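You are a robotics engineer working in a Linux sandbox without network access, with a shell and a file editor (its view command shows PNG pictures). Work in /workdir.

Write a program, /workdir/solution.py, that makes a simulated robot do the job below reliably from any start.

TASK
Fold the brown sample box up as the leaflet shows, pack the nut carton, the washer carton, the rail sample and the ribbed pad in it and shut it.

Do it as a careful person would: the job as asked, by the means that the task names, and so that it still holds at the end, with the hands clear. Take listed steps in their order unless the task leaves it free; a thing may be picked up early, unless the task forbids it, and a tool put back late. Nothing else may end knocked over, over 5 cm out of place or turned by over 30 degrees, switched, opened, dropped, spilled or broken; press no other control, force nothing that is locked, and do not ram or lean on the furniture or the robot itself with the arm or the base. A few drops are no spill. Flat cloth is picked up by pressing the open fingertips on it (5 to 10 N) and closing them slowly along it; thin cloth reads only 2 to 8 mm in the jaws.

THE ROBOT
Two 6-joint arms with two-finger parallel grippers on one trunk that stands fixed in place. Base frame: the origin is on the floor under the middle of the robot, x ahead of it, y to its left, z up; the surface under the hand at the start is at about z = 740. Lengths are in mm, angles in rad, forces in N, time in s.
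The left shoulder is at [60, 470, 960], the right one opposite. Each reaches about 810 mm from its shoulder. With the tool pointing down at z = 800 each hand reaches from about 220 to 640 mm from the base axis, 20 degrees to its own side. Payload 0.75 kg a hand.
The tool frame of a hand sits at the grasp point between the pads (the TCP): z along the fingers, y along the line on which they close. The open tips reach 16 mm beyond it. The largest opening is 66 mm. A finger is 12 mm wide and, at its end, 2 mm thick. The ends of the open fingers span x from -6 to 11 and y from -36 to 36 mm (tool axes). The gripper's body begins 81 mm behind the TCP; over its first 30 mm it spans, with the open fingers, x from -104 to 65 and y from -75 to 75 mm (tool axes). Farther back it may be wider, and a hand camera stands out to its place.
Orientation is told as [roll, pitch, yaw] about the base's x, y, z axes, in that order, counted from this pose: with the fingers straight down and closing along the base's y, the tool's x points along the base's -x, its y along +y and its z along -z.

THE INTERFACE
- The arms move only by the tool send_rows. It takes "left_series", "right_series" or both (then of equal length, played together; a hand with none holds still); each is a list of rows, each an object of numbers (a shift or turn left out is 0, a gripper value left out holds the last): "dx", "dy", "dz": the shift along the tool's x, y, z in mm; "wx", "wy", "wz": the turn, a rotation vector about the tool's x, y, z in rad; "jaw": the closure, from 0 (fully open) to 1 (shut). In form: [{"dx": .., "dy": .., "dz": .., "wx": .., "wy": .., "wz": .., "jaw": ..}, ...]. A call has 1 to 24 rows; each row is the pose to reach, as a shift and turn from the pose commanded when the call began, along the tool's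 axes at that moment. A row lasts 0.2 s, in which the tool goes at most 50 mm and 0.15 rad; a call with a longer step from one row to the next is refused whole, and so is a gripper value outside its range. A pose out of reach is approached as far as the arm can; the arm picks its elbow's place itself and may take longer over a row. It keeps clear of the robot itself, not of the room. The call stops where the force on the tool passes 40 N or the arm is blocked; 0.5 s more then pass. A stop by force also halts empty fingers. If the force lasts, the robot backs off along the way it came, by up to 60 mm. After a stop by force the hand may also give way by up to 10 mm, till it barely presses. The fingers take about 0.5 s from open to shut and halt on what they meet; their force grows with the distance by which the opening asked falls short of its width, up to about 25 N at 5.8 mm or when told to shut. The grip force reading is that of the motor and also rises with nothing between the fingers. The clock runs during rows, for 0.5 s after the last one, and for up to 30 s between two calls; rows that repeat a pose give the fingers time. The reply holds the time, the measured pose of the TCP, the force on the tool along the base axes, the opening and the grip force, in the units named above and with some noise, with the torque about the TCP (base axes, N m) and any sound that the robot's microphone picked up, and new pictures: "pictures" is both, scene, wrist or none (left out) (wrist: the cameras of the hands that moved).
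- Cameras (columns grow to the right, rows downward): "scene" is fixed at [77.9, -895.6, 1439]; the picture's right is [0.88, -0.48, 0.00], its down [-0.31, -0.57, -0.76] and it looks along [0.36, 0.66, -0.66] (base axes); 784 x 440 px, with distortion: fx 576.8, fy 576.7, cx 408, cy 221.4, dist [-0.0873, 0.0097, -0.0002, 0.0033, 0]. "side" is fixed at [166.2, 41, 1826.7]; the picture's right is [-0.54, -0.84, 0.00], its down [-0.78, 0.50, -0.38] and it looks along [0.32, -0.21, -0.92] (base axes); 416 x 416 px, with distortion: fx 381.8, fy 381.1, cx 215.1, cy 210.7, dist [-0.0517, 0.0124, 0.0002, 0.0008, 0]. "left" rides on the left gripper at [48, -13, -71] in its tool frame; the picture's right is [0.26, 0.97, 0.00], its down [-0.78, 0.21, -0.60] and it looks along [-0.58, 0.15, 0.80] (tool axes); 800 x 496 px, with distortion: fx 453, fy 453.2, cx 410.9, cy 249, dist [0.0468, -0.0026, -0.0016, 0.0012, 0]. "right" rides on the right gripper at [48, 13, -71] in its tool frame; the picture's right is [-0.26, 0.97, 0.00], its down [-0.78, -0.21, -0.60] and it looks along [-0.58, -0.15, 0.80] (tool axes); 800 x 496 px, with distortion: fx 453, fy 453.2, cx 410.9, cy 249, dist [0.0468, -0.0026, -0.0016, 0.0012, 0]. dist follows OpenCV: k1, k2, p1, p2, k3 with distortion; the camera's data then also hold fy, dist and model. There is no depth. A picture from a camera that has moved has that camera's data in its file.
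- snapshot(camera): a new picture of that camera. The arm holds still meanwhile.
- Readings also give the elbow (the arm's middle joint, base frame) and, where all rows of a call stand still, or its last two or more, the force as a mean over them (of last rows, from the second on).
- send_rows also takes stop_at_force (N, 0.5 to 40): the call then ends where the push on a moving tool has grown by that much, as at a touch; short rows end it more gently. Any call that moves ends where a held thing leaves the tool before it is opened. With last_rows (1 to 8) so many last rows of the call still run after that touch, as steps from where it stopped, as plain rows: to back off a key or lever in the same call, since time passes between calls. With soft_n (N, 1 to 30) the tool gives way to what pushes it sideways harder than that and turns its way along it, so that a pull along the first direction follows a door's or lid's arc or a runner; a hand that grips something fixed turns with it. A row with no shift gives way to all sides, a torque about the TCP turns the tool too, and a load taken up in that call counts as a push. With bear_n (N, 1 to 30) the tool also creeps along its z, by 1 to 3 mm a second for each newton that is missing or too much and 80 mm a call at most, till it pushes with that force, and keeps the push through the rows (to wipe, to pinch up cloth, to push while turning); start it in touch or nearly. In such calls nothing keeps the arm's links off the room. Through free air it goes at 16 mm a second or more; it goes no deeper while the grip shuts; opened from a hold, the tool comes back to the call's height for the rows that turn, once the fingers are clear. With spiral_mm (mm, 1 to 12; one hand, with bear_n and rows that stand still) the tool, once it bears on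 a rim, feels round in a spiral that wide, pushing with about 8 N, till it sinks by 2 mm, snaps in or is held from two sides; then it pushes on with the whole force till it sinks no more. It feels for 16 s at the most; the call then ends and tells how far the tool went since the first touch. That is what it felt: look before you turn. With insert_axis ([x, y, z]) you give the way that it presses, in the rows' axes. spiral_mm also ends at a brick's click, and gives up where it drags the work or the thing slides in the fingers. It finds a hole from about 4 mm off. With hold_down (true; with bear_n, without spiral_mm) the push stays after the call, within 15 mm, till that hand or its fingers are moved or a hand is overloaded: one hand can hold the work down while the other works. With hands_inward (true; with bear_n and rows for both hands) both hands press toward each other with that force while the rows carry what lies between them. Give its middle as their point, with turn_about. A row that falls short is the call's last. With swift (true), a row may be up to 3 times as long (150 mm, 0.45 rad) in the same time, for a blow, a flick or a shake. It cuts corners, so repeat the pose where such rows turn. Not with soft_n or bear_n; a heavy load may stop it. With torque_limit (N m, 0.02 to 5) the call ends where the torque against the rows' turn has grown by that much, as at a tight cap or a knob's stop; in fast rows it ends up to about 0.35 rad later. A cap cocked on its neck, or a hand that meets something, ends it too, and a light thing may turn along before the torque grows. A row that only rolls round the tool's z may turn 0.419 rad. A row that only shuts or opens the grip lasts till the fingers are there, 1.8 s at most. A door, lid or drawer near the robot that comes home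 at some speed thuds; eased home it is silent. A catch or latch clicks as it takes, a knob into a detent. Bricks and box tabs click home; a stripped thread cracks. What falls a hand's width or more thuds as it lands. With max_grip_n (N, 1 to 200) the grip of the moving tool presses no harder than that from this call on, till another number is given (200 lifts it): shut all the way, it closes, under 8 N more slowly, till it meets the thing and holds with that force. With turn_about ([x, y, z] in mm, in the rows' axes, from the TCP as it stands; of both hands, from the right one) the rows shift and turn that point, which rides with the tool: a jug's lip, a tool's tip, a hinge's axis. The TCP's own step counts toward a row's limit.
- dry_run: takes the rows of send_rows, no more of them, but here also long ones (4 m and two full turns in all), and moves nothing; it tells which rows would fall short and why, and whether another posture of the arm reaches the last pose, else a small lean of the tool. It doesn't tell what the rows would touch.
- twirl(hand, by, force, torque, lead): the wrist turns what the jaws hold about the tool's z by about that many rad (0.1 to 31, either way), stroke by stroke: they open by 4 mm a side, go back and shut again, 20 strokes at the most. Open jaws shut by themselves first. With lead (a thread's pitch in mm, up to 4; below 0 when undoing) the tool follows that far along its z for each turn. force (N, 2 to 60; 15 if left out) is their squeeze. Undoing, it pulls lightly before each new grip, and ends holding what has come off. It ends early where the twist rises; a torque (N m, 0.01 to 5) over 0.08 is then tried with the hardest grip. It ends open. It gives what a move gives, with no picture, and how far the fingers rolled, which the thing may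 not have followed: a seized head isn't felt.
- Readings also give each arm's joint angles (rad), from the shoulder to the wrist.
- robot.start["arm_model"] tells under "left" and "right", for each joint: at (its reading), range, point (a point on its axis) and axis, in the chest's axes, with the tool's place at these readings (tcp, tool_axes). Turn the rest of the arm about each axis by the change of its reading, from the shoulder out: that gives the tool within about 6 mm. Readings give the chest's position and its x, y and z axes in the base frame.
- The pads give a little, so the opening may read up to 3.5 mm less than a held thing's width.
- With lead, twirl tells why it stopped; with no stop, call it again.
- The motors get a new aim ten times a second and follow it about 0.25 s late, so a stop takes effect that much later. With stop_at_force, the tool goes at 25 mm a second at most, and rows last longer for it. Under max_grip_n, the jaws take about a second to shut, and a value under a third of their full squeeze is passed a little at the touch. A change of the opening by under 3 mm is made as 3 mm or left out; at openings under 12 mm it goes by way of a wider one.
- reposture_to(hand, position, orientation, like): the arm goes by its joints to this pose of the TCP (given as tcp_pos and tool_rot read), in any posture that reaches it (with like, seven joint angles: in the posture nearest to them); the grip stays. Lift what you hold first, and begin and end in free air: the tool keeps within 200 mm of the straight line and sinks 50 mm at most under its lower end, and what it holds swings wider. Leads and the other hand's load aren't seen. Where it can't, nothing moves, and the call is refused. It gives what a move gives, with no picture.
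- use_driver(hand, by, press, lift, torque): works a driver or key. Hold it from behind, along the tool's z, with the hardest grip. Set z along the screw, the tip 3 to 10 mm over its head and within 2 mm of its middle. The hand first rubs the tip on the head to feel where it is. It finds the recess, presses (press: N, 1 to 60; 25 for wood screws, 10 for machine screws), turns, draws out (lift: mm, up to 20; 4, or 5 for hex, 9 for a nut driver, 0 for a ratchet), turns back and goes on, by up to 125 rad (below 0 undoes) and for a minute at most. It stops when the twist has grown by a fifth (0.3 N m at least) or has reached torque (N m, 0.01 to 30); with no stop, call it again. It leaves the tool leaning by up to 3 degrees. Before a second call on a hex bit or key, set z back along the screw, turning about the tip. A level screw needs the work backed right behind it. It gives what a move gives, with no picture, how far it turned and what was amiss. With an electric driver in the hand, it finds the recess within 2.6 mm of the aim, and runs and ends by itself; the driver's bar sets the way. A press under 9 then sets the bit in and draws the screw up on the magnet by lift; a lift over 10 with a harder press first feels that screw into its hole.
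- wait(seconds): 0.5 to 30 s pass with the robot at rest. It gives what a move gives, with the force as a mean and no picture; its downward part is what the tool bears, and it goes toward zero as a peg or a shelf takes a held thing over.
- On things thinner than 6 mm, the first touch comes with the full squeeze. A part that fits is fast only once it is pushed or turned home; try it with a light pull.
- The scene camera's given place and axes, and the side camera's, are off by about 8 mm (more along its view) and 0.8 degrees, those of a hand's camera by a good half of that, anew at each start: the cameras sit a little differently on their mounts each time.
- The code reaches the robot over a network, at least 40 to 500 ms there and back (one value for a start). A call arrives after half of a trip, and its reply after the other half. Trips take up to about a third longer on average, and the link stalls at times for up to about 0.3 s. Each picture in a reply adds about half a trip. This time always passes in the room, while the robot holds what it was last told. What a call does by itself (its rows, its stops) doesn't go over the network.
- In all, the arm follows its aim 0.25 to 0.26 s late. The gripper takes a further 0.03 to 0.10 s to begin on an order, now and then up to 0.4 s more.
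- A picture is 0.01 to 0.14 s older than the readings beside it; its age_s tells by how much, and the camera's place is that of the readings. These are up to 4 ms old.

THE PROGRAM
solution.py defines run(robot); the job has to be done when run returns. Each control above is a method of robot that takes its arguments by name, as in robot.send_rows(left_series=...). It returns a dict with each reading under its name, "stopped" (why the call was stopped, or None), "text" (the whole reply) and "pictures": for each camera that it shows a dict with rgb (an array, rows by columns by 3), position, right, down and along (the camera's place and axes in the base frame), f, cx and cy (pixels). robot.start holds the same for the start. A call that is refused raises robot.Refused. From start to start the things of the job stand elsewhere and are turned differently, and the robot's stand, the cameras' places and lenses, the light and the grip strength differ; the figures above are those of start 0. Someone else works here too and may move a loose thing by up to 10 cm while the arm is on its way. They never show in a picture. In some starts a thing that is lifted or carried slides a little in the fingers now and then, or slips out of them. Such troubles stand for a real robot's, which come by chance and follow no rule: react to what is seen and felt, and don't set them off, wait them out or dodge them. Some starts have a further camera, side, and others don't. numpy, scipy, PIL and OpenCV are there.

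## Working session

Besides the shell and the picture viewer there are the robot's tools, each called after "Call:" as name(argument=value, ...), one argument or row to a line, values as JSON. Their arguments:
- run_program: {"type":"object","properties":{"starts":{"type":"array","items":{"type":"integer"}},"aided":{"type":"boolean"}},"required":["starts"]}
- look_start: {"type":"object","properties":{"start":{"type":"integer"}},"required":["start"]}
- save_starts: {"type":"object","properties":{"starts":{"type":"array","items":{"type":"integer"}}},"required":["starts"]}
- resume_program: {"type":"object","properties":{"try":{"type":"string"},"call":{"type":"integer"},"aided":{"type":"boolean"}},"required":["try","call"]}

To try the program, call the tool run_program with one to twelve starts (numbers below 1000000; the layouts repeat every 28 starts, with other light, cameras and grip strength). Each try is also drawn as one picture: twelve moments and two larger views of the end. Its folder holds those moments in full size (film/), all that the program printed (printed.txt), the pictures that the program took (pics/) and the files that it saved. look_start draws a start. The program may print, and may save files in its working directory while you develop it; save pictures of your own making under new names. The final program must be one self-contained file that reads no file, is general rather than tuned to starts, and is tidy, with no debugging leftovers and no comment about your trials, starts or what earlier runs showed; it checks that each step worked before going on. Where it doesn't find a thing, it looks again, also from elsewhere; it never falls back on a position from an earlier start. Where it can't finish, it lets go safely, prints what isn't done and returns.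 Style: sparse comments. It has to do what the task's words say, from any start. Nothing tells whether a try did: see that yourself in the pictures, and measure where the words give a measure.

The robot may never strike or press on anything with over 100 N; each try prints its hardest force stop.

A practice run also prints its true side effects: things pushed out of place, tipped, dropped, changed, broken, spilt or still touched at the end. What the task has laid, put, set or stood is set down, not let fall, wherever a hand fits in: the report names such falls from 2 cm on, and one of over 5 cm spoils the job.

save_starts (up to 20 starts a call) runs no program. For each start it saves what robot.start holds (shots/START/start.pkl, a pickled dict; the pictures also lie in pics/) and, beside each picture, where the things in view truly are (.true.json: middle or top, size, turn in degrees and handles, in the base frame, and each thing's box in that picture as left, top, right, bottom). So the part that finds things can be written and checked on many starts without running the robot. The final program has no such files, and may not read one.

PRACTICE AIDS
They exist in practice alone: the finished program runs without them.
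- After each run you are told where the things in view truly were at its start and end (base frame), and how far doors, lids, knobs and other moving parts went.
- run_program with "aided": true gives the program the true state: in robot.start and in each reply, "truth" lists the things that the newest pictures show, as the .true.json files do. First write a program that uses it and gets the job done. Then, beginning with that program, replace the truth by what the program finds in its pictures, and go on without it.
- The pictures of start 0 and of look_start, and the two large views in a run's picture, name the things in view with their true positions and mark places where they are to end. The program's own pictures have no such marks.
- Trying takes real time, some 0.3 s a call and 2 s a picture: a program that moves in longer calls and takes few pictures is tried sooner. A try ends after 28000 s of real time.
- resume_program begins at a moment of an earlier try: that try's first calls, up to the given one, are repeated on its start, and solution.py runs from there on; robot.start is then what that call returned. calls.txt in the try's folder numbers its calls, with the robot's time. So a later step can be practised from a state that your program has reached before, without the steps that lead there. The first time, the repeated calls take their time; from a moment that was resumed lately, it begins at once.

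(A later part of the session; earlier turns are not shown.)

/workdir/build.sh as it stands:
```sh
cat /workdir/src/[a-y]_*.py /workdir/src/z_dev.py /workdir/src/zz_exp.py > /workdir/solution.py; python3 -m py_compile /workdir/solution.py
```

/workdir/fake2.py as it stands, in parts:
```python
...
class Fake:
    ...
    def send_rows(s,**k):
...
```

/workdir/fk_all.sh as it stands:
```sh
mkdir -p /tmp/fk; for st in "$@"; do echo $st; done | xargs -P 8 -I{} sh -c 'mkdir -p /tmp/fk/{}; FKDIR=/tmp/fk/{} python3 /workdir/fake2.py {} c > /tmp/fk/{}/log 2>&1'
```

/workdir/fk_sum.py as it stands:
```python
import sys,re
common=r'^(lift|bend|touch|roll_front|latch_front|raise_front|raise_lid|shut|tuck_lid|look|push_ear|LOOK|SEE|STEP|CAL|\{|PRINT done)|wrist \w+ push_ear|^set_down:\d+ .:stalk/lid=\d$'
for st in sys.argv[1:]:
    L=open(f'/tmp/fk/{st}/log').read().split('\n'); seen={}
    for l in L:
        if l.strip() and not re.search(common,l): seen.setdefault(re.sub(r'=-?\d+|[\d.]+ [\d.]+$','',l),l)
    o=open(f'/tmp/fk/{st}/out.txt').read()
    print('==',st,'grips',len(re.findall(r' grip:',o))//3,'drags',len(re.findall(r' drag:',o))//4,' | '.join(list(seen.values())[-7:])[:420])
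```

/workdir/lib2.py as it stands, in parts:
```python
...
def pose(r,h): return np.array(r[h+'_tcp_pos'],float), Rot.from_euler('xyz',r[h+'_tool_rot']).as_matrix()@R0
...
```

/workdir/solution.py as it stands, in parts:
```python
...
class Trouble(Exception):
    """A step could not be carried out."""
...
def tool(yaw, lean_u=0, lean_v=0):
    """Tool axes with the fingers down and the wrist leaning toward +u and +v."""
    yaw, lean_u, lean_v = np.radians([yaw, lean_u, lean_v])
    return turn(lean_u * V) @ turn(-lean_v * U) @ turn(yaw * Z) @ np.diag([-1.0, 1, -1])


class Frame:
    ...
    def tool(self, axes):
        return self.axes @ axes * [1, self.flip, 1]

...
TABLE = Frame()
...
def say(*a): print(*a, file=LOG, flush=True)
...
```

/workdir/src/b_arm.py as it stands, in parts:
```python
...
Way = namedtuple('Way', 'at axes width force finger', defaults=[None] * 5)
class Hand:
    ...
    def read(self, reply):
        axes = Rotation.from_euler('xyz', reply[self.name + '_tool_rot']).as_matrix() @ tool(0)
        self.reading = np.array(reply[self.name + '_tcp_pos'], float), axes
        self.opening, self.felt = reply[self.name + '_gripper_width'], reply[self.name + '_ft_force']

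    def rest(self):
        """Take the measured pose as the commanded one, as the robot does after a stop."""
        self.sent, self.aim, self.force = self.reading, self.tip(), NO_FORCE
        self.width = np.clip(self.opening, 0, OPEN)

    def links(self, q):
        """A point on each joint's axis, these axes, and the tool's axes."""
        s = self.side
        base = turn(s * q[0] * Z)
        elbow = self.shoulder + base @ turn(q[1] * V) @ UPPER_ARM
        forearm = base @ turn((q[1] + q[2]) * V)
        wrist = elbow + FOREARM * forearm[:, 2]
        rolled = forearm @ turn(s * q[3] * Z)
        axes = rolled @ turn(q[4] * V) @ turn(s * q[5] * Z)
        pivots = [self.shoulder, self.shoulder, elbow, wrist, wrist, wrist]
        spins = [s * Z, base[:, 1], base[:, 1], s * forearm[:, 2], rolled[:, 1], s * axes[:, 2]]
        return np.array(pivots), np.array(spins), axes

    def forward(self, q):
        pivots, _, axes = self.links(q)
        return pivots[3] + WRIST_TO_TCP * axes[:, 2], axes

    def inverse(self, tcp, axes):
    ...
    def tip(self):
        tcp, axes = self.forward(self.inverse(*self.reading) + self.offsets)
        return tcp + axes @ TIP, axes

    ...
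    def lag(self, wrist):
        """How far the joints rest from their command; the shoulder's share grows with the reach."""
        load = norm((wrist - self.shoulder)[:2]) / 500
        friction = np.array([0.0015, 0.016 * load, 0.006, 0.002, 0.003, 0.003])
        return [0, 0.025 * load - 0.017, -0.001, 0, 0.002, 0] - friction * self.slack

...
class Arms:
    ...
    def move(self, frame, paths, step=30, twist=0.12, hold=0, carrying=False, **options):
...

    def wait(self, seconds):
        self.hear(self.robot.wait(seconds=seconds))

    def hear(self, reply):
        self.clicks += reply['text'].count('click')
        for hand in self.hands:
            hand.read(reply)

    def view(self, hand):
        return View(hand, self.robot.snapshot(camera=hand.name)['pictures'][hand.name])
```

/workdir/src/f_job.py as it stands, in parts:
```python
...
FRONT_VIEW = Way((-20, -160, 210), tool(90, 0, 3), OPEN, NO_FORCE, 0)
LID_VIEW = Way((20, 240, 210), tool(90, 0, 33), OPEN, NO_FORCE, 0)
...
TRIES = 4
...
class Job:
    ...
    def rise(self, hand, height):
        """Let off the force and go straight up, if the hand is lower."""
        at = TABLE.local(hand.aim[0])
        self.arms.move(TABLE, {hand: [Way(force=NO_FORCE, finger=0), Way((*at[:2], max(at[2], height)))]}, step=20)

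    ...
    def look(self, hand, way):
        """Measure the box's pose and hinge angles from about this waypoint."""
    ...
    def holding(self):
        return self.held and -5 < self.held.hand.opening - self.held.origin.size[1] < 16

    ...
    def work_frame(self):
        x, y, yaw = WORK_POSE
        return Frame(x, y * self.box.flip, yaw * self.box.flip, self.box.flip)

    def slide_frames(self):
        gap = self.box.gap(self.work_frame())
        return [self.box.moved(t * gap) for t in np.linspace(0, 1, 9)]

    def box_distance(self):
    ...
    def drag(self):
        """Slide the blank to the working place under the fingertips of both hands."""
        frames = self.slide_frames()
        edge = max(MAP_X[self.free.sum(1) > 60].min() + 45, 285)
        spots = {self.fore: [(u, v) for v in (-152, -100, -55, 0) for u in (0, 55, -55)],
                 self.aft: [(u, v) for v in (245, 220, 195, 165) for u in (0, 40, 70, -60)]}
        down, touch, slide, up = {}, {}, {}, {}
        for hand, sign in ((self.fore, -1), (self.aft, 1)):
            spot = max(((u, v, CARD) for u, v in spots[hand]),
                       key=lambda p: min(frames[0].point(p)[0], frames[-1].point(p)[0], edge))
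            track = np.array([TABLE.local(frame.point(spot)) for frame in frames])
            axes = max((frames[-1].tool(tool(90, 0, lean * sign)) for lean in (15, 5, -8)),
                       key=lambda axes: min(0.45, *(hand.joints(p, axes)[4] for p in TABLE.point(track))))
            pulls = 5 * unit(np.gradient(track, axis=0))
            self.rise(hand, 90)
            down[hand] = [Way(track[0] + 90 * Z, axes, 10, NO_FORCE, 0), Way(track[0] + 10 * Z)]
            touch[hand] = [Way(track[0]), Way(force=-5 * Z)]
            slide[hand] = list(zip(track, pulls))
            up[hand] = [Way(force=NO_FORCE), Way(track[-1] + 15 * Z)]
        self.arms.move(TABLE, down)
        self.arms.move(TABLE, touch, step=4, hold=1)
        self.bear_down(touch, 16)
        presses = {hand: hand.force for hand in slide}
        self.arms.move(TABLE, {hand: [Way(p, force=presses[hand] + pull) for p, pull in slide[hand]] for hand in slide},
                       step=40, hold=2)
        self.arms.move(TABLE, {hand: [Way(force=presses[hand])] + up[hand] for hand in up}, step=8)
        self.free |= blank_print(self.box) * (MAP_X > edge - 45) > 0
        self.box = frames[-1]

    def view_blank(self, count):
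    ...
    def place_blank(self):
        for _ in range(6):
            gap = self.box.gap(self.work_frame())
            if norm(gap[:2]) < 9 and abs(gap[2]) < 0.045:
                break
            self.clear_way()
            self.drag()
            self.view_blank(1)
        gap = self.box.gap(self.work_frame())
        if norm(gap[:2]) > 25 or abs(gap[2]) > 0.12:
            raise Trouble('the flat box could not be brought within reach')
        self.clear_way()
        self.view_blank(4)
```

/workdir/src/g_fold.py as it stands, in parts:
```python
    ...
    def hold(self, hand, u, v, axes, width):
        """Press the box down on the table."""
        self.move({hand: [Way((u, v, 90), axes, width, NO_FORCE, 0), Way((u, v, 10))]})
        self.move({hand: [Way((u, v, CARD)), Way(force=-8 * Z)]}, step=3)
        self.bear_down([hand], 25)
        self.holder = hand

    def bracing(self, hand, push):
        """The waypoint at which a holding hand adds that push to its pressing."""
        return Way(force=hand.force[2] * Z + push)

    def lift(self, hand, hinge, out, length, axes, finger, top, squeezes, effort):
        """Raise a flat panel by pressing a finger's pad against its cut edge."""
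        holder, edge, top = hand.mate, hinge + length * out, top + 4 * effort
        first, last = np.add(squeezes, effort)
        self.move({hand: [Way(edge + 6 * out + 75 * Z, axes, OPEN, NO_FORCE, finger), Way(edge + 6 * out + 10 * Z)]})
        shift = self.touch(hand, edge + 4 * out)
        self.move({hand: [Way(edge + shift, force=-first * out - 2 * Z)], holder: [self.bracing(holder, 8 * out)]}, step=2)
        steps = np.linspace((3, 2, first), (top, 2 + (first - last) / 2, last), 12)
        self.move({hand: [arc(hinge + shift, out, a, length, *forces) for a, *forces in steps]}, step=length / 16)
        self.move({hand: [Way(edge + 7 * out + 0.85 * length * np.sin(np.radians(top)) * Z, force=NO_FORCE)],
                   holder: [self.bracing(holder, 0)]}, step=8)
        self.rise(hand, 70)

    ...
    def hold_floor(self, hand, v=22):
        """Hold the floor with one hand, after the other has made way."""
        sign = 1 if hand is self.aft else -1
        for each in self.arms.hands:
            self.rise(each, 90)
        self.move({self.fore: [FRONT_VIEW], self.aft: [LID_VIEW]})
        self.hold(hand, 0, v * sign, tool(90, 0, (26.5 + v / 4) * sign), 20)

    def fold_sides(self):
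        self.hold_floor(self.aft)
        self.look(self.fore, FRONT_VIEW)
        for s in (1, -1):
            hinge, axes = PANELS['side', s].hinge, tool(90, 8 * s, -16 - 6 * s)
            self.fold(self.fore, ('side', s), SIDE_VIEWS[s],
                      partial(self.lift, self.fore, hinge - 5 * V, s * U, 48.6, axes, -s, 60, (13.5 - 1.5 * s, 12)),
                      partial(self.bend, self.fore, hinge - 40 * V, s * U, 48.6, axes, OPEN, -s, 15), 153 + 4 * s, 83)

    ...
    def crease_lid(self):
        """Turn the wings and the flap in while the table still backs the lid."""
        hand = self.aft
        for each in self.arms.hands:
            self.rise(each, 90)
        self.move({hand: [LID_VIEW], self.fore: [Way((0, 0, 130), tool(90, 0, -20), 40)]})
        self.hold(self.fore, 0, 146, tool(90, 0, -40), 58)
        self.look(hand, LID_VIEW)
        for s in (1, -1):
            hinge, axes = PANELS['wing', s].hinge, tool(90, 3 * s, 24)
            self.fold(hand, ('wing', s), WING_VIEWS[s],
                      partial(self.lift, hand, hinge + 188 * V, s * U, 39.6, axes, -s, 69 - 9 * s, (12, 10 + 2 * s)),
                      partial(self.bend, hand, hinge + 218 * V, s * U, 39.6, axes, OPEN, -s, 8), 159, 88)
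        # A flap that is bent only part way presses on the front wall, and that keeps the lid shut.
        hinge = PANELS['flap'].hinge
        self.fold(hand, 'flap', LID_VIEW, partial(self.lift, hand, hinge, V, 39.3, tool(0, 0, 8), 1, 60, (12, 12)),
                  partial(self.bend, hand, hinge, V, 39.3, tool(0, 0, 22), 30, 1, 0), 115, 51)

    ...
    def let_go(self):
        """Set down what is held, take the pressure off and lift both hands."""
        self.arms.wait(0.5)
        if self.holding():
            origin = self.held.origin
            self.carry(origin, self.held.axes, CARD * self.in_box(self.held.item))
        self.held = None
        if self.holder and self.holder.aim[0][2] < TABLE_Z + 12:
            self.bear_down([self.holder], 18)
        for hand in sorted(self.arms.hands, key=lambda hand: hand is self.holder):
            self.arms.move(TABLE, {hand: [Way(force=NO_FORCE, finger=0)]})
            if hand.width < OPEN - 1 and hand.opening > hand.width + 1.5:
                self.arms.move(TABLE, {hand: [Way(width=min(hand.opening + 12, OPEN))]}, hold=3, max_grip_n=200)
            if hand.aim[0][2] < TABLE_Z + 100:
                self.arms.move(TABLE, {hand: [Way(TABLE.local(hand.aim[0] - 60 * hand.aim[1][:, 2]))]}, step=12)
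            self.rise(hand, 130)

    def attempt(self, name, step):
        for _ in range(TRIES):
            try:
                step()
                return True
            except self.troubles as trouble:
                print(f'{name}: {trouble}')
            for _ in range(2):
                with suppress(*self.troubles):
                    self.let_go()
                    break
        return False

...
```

```bash
cd /workdir && python3 - <<'E'
import re
def sub(f,a,b):
    s=open(f).read(); assert s.count(a)==1,(f,a,s.count(a)); open(f,'w').write(s.replace(a,b))
B='src/b_arm.py'; F='src/f_job.py'; G='src/g_fold.py'
sub(B,"""        axes = Rotation.from_euler('xyz', reply[self.name + '_tool_rot']).as_matrix() @ tool(0)
        self.reading = np.array(reply[self.name + '_tcp_pos'], float), axes
""","""        self.pose = [list(map(float, reply[self.name + key])) for key in ('_tcp_pos', '_tool_rot', '_joint angles')]
        self.reading = np.array(self.pose[0]), Rotation.from_euler('xyz', self.pose[1]).as_matrix() @ tool(0)
""")
sub(B,"""    def wait(self, seconds):""","""    def settle(self):
        \"\"\"Give each arm its pose afresh; a blocked arm may drop its command without telling.\"\"\"
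        for hand in self.hands:
            position, orientation, like = hand.pose
            reply = self.robot.reposture_to(hand=hand.name, position=position, orientation=orientation, like=like)
            hand.rest()
            self.hear(reply)

    def wait(self, seconds):""")
sub(B,"""    def view(self, hand):
""","""    def view(self, hand):
        if norm(hand.tip()[0] - hand.aim[0]) > 16:
            raise Trouble(f'the {hand.name} hand is not where it was sent')
""")
sub(F,"""    def slide_frames(self):""","""    def off_place(self):
        \"\"\"How far the box is from the working place, by its shift or by how far its turn swings the lid.\"\"\"
        gap = self.box.gap(self.work_frame())
        return max(norm(gap[:2]), 200 * abs(gap[2]))

    def slide_frames(self):""")
sub(F,"""        for _ in range(6):
            gap = self.box.gap(self.work_frame())
            if norm(gap[:2]) < 9 and abs(gap[2]) < 0.045:
                break""","""        for _ in range(6):
            if self.off_place() < 9:
                break""")
sub(F,"""        gap = self.box.gap(self.work_frame())
        if norm(gap[:2]) > 25 or abs(gap[2]) > 0.12:
""","""        if self.off_place() > 25:
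""")
sub(F,"""        down, touch, slide, up = {}, {}, {}, {}
""","""        if any(self.angles.values()):
            spots = {self.fore: [(0, 30)], self.aft: [(0, 220)]}
        down, touch, slide, up = {}, {}, {}, {}
""")
sub(F,'"""Slide the blank to the working place','"""Slide the box to the working place')
sub(F,"Way(track[-1] + 15 * Z)]","Way(track[-1] + 15 * Z)]")
open(F,'a').write('''    def stand_clear(self):
        """Lift both hands, and slide the box back if the folding has shifted it."""
        for _ in range(TRIES):
            for hand in self.arms.hands:
                self.rise(hand, 100)
            if self.off_place() < 16 or self.angles['back wall'] > 10:
                return
            self.drag()
            for hand in self.arms.hands:
                self.rise(hand, 100)
            self.move({self.aft: [LID_VIEW]})
            self.look(self.fore, FRONT_VIEW)

''')
sub(G,"""        for each in self.arms.hands:
            self.rise(each, 90)
        self.move({self.fore: [FRONT_VIEW]""","""        self.stand_clear()
        self.move({self.fore: [FRONT_VIEW]""")
sub(G,"""        for each in self.arms.hands:
            self.rise(each, 90)
        self.move({hand: [LID_VIEW]""","""        self.stand_clear()
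        self.move({hand: [LID_VIEW]""")
sub(G,"""        for each in self.arms.hands:
            self.rise(each, 100)
""","""        self.stand_clear()
""")
sub(G,"""        holder, edge, top = hand.mate, hinge + length * out, top + 4 * effort
        first, last = np.add(squeezes, effort)
""","""        if self.off_place() > 28:
            raise Trouble('the box has slid away')
        holder, edge, top, (first, last) = hand.mate, hinge + length * out, top + 4 * effort, squeezes
""")
sub(G,"self.bracing(holder, 8 * out)","self.bracing(holder, 9.5 * out)")
sub(G,"60, (13.5 - 1.5 * s, 12))","60, (12, 12))")
sub(G,"self.hold(self.fore, 0, 146, tool(90, 0, -40), 58)","self.hold(self.fore, 0, 150, tool(90, 0, -41), 58)")
sub(G,"hinge + 188 * V","hinge + 182 * V")
sub(G,"""        self.arms.wait(0.5)
        if self.holding():""","""        with suppress(*self.troubles):
            self.arms.settle()
        if self.holding():""")
E
tail -5 src/f_job.py; sed -n '/def place_blank/,/def stand_clear/p' src/f_job.py; sh build.sh
cat >> solution.py <<'E'
def experiment(job, spy):
    A=job.arms; h=A.right
    w=Way((380,-200,120),tool(90,0,-10))
    A.move(TABLE,{h:[w]},hold=2); A.move(TABLE,{h:[Way((400,-150,100))]},hold=2)
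    h.sent=(h.sent[0]+np.array([30,0,-20]),h.sent[1])
    A.move(TABLE,{h:[w]},hold=2); A.move(TABLE,{h:[Way((400,-150,100))]},hold=2)
    for k in range(2):
        b=h.reading[0],A.left.reading[0]; t=spy.t; A.settle(); say('settled',h.reading[0]-b[0],A.left.reading[0]-b[1],spy.t-t,spy.log[-1]['text'][-300:])
        A.move(TABLE,{h:[w]},hold=2); A.move(TABLE,{h:[Way((400,-150,100))]},hold=2)
    A.move(TABLE,{h:[Way((400,-150,10),width=20),Way((400,-150,0)),Way(force=(5,0,-20))]},hold=2,step=10); say(h.felt)
    b=h.reading[0]; A.settle(); say('settled',h.reading[0]-b,h.felt,h.opening)
    A.move(TABLE,{h:[w]},hold=2); A.move(TABLE,{h:[Way((400,-150,100))]},hold=2)
E
```

```text
            for hand in self.arms.hands:
                self.rise(hand, 100)
            self.move({self.aft: [LID_VIEW]})
            self.look(self.fore, FRONT_VIEW)

    def place_blank(self):
        for _ in range(6):
            if self.off_place() < 9:
                break
            self.clear_way()
            self.drag()
            self.view_blank(1)
        if self.off_place() > 25:
            raise Trouble('the flat box could not be brought within reach')
        self.clear_way()
        self.view_blank(4)

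    def stand_clear(self):
```

Call:
run_program(
  starts=[1],
  aided=true,
)

```text
start 1: the program ran to its end; ended at 22 s after 13 calls; force stops 1, the hardest at 43 N; side effects: sb box is still touched; picture: runs/058_start1/film.png
truly, at the start (base frame, mm): brown sample box middle [460.0, -121.0, 741.0], turned 16.0 degrees; nut carton middle [544.0, 323.0, 749.0], turned 15.0 degrees; brown sample box inside top [459.0, -120.0, 743.0], turned 16.0 degrees; washer carton middle [658.0, 238.0, 749.0], turned 27.0 degrees; rail sample middle [714.0, -398.0, 750.0], turned 98.0 degrees; ribbed pad middle [451.0, -405.0, 749.0], turned 95.0 degrees; brown sample box lid flap middle [379.0, 154.0, 741.0], turned to 0.0 degrees (shut 90.0, open 0.0); brown sample box lid middle [405.0, 67.0, 741.0], turned to 0.0 degrees (shut 90.0, open 0.0); brown sample box left lid wing middle [298.0, 39.0, 741.0], turned to 0.0 degrees (shut 90.0, open 0.0); brown sample box back wall middle [431.0, -25.0, 741.0], turned to -0.0 degrees (shut 90.0, open 0.0); brown sample box left back ear middle [316.0, -59.0, 741.0], turned to 0.0 degrees (shut 90.0, open 0.0); brown sample box right lid wing middle [510.0, 101.0, 741.0], turned to 0.0 degrees (shut 90.0, open 0.0); brown sample box left side middle [344.0, -155.0, 741.0], turned to 0.0 degrees (shut 90.0, open 0.0); brown sample box left front ear middle [373.0, -254.0, 741.0], turned to -0.0 degrees (shut 90.0, open 0.0); brown sample box right back ear middle [547.0, 9.0, 741.0], turned to 0.0 degrees (shut 90.0, open 0.0); brown sample box front wall middle [488.0, -218.0, 741.0], turned to -0.0 degrees (shut 90.0, open 0.0)
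truly, at the end (base frame, mm): brown sample box middle [463.0, -119.0, 741.0], turned 16.0 degrees; nut carton middle [544.0, 323.0, 749.0], turned 15.0 degrees; brown sample box inside top [463.0, -118.0, 743.0], turned 16.0 degrees; washer carton middle [658.0, 238.0, 749.0], turned 27.0 degrees; rail sample middle [714.0, -398.0, 750.0], turned 98.0 degrees; ribbed pad middle [451.0, -405.0, 749.0], turned 95.0 degrees; brown sample box left side middle [347.0, -153.0, 742.0], turned to 0.2 degrees (shut 90.0, open 0.0); brown sample box left front ear middle [376.0, -252.0, 742.0], turned to 0.0 degrees (shut 90.0, open 0.0); brown sample box front wall middle [492.0, -216.0, 742.0], turned to 0.0 degrees (shut 90.0, open 0.0); brown sample box left back ear middle [319.0, -57.0, 742.0], turned to 0.1 degrees (shut 90.0, open 0.0); brown sample box wall top middle [499.0, -242.0, 742.0], turned to -0.0 degrees (shut 90.0, open 0.0); brown sample box back wall middle [435.0, -23.0, 741.0], turned to 0.0 degrees (shut 90.0, open 0.0); brown sample box inner wall middle [507.0, -268.0, 742.0], turned to -0.0 degrees (shut 90.0, open 0.0); brown sample box right side middle [579.0, -86.0, 742.0], turned to 0.0 degrees (shut 90.0, open 0.0); brown sample box right front ear middle [608.0, -184.0, 742.0], turned to 0.0 degrees (shut 90.0, open 0.0); brown sample box left lid wing middle [301.0, 41.0, 741.0], turned to 0.0 degrees (shut 90.0, open 0.0)
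truly, parts that move: brown sample box lid flap turns from 90 (shut) to 0 (open) degrees: 0 at the start, 0 to 0 on the way, 0 at the end; brown sample box lid turns from 90 (shut) to 0 (open) degrees: 0 at the start, 0 to 0 on the way, 0 at the end; brown sample box left lid wing turns from 90 (shut) to 0 (open) degrees: 0 at the start, 0 to 0 on the way, 0 at the end; brown sample box back wall turns from 90 (shut) to 0 (open) degrees: -0 at the start, -0 to -0 on the way, 0 at the end; brown sample box left back ear turns from 90 (shut) to 0 (open) degrees: 0 at the start, 0 to 0.1 on the way, 0.1 at the end; brown sample box right lid wing turns from 90 (shut) to 0 (open) degrees: 0 at the start, 0 to 0 on the way, 0 at the end; brown sample box left side turns from 90 (shut) to 0 (open) degrees: 0 at the start, 0 to 0.2 on the way, 0.2 at the end; brown sample box left front ear turns from 90 (shut) to 0 (open) degrees: -0 at the start, -0 to -0 on the way, 0 at the end
```

```bash
cd /workdir && cut -c1-260 runs/058_start1/out.txt
```

```text
      truth box [460, -121, 741] 16/0, nut [544, 323, 749] 15/0, washer [658, 238, 749] 27/0, rail [714, -398, 750] 98/0, ribbed [451, -405, 749] 95/0
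#1 experiment:1698 t=4.2 r [ 380. -200.  121.] lag [-0.4  0.7 -0.8] w66.1
#2 experiment:1698 t=5.6 r [ 400. -150.  101.] lag [-2.8  0.  -1.1] w66.1
#3 experiment:1700 t=7.2 r [ 380. -200.  121.] lag [-29.1   1.   20.5] w66.1
#4 experiment:1700 t=8.6 r [ 400. -150.  101.] lag [-33.2  -0.5  18.5] w66.1
settled [-0.2 -0.1 -1.9] [-0.1  0.3 -3.5] 1.5999999999999996 .7, 0.7, 3.0]
right_torque: [0.08, 0.01, -0.06]
right_gripper_width: 66.1
right_grip_force: 0.0
right_joint angles: [0.747, 0.358, 0.0, 1.737, 0.159, 0.948, -0.911]
right_elbow: [178.0, -361.0, 1220.1]
chest position: [-0.1, 0.1, 960.0]
chest axes: [[1.0, 0.0, 0.0], [0.0, 1.0, 0.0], [0.0, 0.0, 1.0]]
#7 experiment:1703 t=11.6 r [ 380. -200.  121.] lag [-1.7 -2.4 -6.6] w66.1
#8 experiment:1703 t=13.0 r [ 400. -150.  101.] lag [-2.1 -4.3 -9.3] w66.1
settled [-0.5 -0.3 -2.3] [-0.2  0.3 -3.1] 1.5999999999999996 .2, 0.9, 4.4]
right_torque: [0.03, 0.09, -0.01]
right_gripper_width: 66.1
right_grip_force: 0.1
right_joint angles: [0.695, 0.469, 0.0, 1.655, 0.162, 0.937, -0.969]
right_elbow: [204.9, -348.8, 1200.1]
chest position: [-0.1, 0.1, 960.0]
chest axes: [[1.0, 0.0, 0.0], [0.0, 1.0, 0.0], [0.0, 0.0, 1.0]]
#11 experiment:1703 t=16.0 r [ 380. -200.  121.] lag [-1.1 -2.  -8.9] w66.1
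#12 experiment:1703 t=17.4 r [ 400. -150.  101.] lag [ -4.9  -3.  -10.4] w66.1
   STOP stopped in row 19 (right hand): the force on the tool passed its limit at 43 N (the readings are fro
      truth box [463, -119, 741] 16/0
#13 experiment:1704 t=22.1 r [ 399. -150.    3.] lag [0. 0. 0.] w19.8
Traceback (most recent call last):
  File "solution.py", line 1669, in run
    try: experiment(job, spy)
         ~~~~~~~~~~^^^^^^^^^^
  File "solution.py", line 1704, in experiment
    A.move(TABLE,{h:[Way((400,-150,10),width=20),Way((400,-150,0)),Way(force=(5,0,-20))]},hold=2,step=10); say(h.felt)
    ~~~~~~^^^^^^^^^^^^^^^^^^^^^^^^^^^^^^^^^^^^^^^^^^^^^^^^^^^^^^^^^^^^^^^^^^^^^^^^^^^^^^^^^^^^^^^^^^^^^^^
  File "solution.py", line 1624, in wrapper
    try: move(arms, frame, paths, **k)
         ~~~~^^^^^^^^^^^^^^^^^^^^^^^^^
  File "solution.py", line 278, in move
    raise Trouble(stop)
<run_path>.Trouble: stopped in row 19 (right hand): the force on the tool passed its limit at 43 N (the readings are from after the stop); the commanded pose is now the measured one
```

```bash
cd /workdir && sh build.sh
cat >> solution.py <<'E'
def experiment(job, spy):
    A=job.arms; h=A.right
    np.set_printoptions(precision=3)
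    w=Way((380,-200,160),tool(90,0,-10))
    def there():
        A.move(TABLE,{h:[w]},hold=2); A.move(TABLE,{h:[Way((400,-150,140))]},hold=2); say('   sent',h.sent[0],'read',h.reading[0],h.pose[1])
    there()
    for k in range(3):
        p,o,like=h.pose
        if k: p=list(map(float,h.sent[0]+(0,0,20*(k-1)))); o=list(map(float,Rotation.from_matrix(h.sent[1]@tool(0)).as_euler('xyz')))
        r=spy.reposture_to(hand='right',position=p,orientation=o,like=like); A.hear(r); say('target',np.array(p),np.array(o),'read',h.reading[0],h.pose[1],r['time_s'])
        h.sent=h.reading
        A.wait(1); say('waited',h.reading[0])
        A.hear(spy.send_rows(right_series=[{'dx':0}]*3)); say('null rows',h.reading[0])
        there()
E
```

```text
(no output)
```

Call:
run_program(
  starts=[1],
)

```text
start 1: the program ran to its end; ended at 25 s after 17 calls; force stops 0; side effects: none; picture: runs/059_start1/film.png
truly, at the start (base frame, mm): brown sample box middle [460.0, -121.0, 741.0], turned 16.0 degrees; nut carton middle [544.0, 323.0, 749.0], turned 15.0 degrees; brown sample box inside top [459.0, -120.0, 743.0], turned 16.0 degrees; washer carton middle [658.0, 238.0, 749.0], turned 27.0 degrees; rail sample middle [714.0, -398.0, 750.0], turned 98.0 degrees; ribbed pad middle [451.0, -405.0, 749.0], turned 95.0 degrees; brown sample box lid flap middle [379.0, 154.0, 741.0], turned to 0.0 degrees (shut 90.0, open 0.0); brown sample box lid middle [405.0, 67.0, 741.0], turned to 0.0 degrees (shut 90.0, open 0.0); brown sample box left lid wing middle [298.0, 39.0, 741.0], turned to 0.0 degrees (shut 90.0, open 0.0); brown sample box back wall middle [431.0, -25.0, 741.0], turned to -0.0 degrees (shut 90.0, open 0.0); brown sample box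 left back ear middle [316.0, -59.0, 741.0], turned to 0.0 degrees (shut 90.0, open 0.0); brown sample box right lid wing middle [510.0, 101.0, 741.0], turned to 0.0 degrees (shut 90.0, open 0.0); brown sample box left side middle [344.0, -155.0, 741.0], turned to 0.0 degrees (shut 90.0, open 0.0); brown sample box left front ear middle [373.0, -254.0, 741.0], turned to -0.0 degrees (shut 90.0, open 0.0); brown sample box right back ear middle [547.0, 9.0, 741.0], turned to 0.0 degrees (shut 90.0, open 0.0); brown sample box front wall middle [488.0, -218.0, 741.0], turned to -0.0 degrees (shut 90.0, open 0.0)
truly, at the end (base frame, mm): brown sample box middle [460.0, -121.0, 741.0], turned 16.0 degrees; nut carton middle [544.0, 323.0, 749.0], turned 15.0 degrees; brown sample box inside top [459.0, -120.0, 743.0], turned 16.0 degrees; washer carton middle [658.0, 238.0, 749.0], turned 27.0 degrees; rail sample middle [714.0, -398.0, 750.0], turned 98.0 degrees; ribbed pad middle [451.0, -405.0, 749.0], turned 95.0 degrees; brown sample box left side middle [344.0, -155.0, 741.0], turned to 0.0 degrees (shut 90.0, open 0.0); brown sample box left front ear middle [373.0, -254.0, 741.0], turned to -0.0 degrees (shut 90.0, open 0.0); brown sample box front wall middle [488.0, -218.0, 741.0], turned to -0.0 degrees (shut 90.0, open 0.0); brown sample box left back ear middle [316.0, -59.0, 741.0], turned to 0.0 degrees (shut 90.0, open 0.0); brown sample box wall top middle [496.0, -244.0, 741.0], turned to -0.0 degrees (shut 90.0, open 0.0); brown sample box back wall middle [431.0, -25.0, 741.0], turned to -0.0 degrees (shut 90.0, open 0.0); brown sample box inner wall middle [504.0, -270.0, 741.0], turned to 0.0 degrees (shut 90.0, open 0.0); brown sample box right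 side middle [576.0, -87.0, 741.0], turned to 0.0 degrees (shut 90.0, open 0.0); brown sample box right front ear middle [604.0, -186.0, 741.0], turned to -0.0 degrees (shut 90.0, open 0.0); brown sample box right back ear middle [547.0, 9.0, 741.0], turned to 0.0 degrees (shut 90.0, open 0.0)
truly, parts that move: brown sample box lid flap turns from 90 (shut) to 0 (open) degrees: 0 at the start, 0 to 0 on the way, 0 at the end; brown sample box lid turns from 90 (shut) to 0 (open) degrees: 0 at the start, 0 to 0 on the way, 0 at the end; brown sample box left lid wing turns from 90 (shut) to 0 (open) degrees: 0 at the start, 0 to 0 on the way, 0 at the end; brown sample box back wall turns from 90 (shut) to 0 (open) degrees: -0 at the start, -0 to -0 on the way, -0 at the end; brown sample box left back ear turns from 90 (shut) to 0 (open) degrees: 0 at the start, 0 to 0 on the way, 0 at the end; brown sample box right lid wing turns from 90 (shut) to 0 (open) degrees: 0 at the start, 0 to 0 on the way, 0 at the end; brown sample box left side turns from 90 (shut) to 0 (open) degrees: 0 at the start, 0 to 0 on the way, 0 at the end; brown sample box left front ear turns from 90 (shut) to 0 (open) degrees: -0 at the start, -0 to -0 on the way, -0 at the end
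```

```bash
cd /workdir && cut -c1-260 runs/059_start1/out.txt
```

```text
#1 there:1700 t=4.2 r [ 380. -200.  161.] lag [-0.248 -0.158 -0.655] w66.1
#2 there:1700 t=5.6 r [ 400. -150.  141.] lag [-2.48   0.161 -1.356] w66.1
   sent [ 400.337 -149.449  894.163] read [ 397.6 -150.   895.6] [0.005, -0.171, 1.571]
target [ 397.6 -150.   895.6] [ 0.005 -0.171  1.571] read [ 397.6 -150.1  893.3] [0.008, -0.169, 1.57] 6.4
waited [ 397.4 -150.3  892.9]
null rows [ 397.2 -150.1  892.4]
#6 there:1700 t=10.6 r [ 380. -200.  161.] lag [-3.06  -1.053 -4.356] w66.1
#7 there:1700 t=12.0 r [ 400. -150.  141.] lag [-3.124 -2.452 -6.355] w66.1
   sent [ 400.337 -149.449  894.163] read [ 397.1 -152.5  890.6] [0.014, -0.164, 1.568]
target [ 400.337 -149.449  894.163] [ 0.003 -0.17   1.57 ] read [ 397.3 -152.5  888.6] [0.016, -0.162, 1.566] 12.8
waited [ 397.5 -152.4  888.6]
null rows [ 397.6 -152.2  888.6]
#11 there:1700 t=17.0 r [ 380. -200.  161.] lag [ 1.9    1.328 -3.956] w66.1
#12 there:1700 t=18.4 r [ 400. -150.  141.] lag [-0.08   0.979 -4.956] w66.1
   sent [ 400.337 -149.449  894.163] read [ 400.  -149.1  892. ] [0.005, -0.166, 1.574]
target [ 400.337 -149.449  914.163] [ 0.003 -0.17   1.57 ] read [ 395.2 -152.7  894.8] [0.036, -0.145, 1.569] 19.2
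waited [ 395.8 -152.3  896.6]
null rows [ 396.  -152.2  897.1]
#16 there:1700 t=23.4 r [ 380. -200.  161.] lag [ 2.366  0.521 11.353] w66.1
#17 there:1700 t=24.8 r [ 400. -150.  141.] lag [ 1.156  1.32  10.651] w66.1
   sent [ 400.337 -149.449  894.163] read [ 400.9 -149.1  907.6] [-0.016, -0.187, 1.571]
```

```bash
cd /workdir && python3 - <<'E'
def sub(f,a,b):
    s=open(f).read(); assert s.count(a)==1,(f,a,s.count(a)); open(f,'w').write(s.replace(a,b))
B='src/b_arm.py'; F='src/f_job.py'; G='src/g_fold.py'
sub(B,"""        self.pose = [list(map(float, reply[self.name + key])) for key in ('_tcp_pos', '_tool_rot', '_joint angles')]
        self.reading = np.array(self.pose[0]), Rotation.from_euler('xyz', self.pose[1]).as_matrix() @ tool(0)
""","""        axes = Rotation.from_euler('xyz', reply[self.name + '_tool_rot']).as_matrix() @ tool(0)
        self.reading = np.array(reply[self.name + '_tcp_pos'], float), axes
""")
s=open(B).read(); i=s.index("    def settle(self):"); j=s.index("    def wait(self, seconds):"); open(B,'w').write(s[:i]+s[j:])
sub(B,"if norm(hand.tip()[0] - hand.aim[0]) > 16:","if hand.astray() > 16:")
sub(B,"""    def links(self, q):""","""    def astray(self):
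        return norm(self.tip()[0] - self.aim[0])

    def infer_command(self):
        \"\"\"A blocked arm may drop its command without telling; where it rests in free air shows the new one.\"\"\"
        q = self.inverse(*self.reading)
        self.sent, self.aim = self.forward(q - self.lag(self.links(q)[0][3])), self.tip()

    def links(self, q):""")
sub(G,"""        with suppress(*self.troubles):
            self.arms.settle()
""","""        self.arms.wait(0.5)
""")
sub(G,"""            self.rise(hand, 130)

""","""            self.rise(hand, 130)
            if hand.astray() > 11:
                hand.infer_command()
                self.rise(hand, 130)

""")
# order: stand_clear after place_blank, keep blank line at end
s=open(F).read().rstrip('\n')+'\n\n'; s=s.replace("self.view_blank(4)\n    def stand_clear","self.view_blank(4)\n\n    def stand_clear"); open(F,'w').write(s)
E
sed -n '/def view_blank/,$p' src/f_job.py; sh build.sh; sh fk_all.sh 4 5 7 8; python3 fk_sum.py 4 5 7 8
```

```text
    def view_blank(self, count):
        views = []
        for hand in self.arms.hands:
            self.rise(hand, 90)
        for (fore_at, fore_leans), (aft_at, aft_leans) in zip(FORE_VIEWS[:count], AFT_VIEWS):
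            self.move({self.fore: [Way(fore_at, tool(*fore_leans), OPEN)],
                       self.aft: [Way(aft_at, tool(*aft_leans), OPEN)]}, hold=1)
            views += [self.arms.view(hand) for hand in self.arms.hands]
        if not self.calibrate(views):
            self.calibrate(self.survey())

    def place_blank(self):
        for _ in range(6):
            if self.off_place() < 9:
                break
            self.clear_way()
            self.drag()
            self.view_blank(1)
        if self.off_place() > 25:
            raise Trouble('the flat box could not be brought within reach')
        self.clear_way()
        self.view_blank(4)

    def stand_clear(self):
        """Lift both hands, and slide the box back if the folding has shifted it."""
        for _ in range(TRIES):
            for hand in self.arms.hands:
                self.rise(hand, 100)
            if self.off_place() < 16 or self.angles['back wall'] > 10:
                return
            self.drag()
            for hand in self.arms.hands:
                self.rise(hand, 100)
            self.move({self.aft: [LID_VIEW]})
            self.look(self.fore, FRONT_VIEW)

== 4 grips 5 drags 1    wrist left grip:1065 0.0 0.36 |    wrist left grip:1069 0.05 0.36 | rise:896 r:finger-/inner wall=-1 LR:stalk/rail=13 | hold:1291 r:rail/left back ear=7 r:rail/right back ear=7 | bear_down:900 r:rail/left back ear=7 r:rail/right back ear=7 | rise:896 r:rail/left back ear=7 r:rail/right back ear=7 | done 840.1
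== 5 grips 6 drags 1 rise:896 r:finger-/inner wall=-1 LR:stalk/rail=13 | hold:1291 r:rail/left back ear=7 r:rail/right back ear=7 | bear_down:900 r:rail/left back ear=7 r:rail/right back ear=7 | rise:896 r:rail/left back ear=7 r:rail/right back ear=7 | done 863.6
== 7 grips 6 drags 1 rise:896 r:finger-/inner wall=-1 LR:stalk/rail=13 | hold:1291 r:rail/left back ear=7 r:rail/right back ear=7 | bear_down:900 r:rail/left back ear=7 r:rail/right back ear=7 | rise:896 r:rail/left back ear=7 r:rail/right back ear=7 | done 876.9
== 8 grips 4 drags 1 rise:896 r:finger-/inner wall=-1 LR:stalk/rail=13 | hold:1291 r:rail/left back ear=7 r:rail/right back ear=7 | bear_down:900 r:rail/left back ear=7 r:rail/right back ear=7 | rise:896 r:rail/left back ear=7 r:rail/right back ear=7 | done 826.7
```

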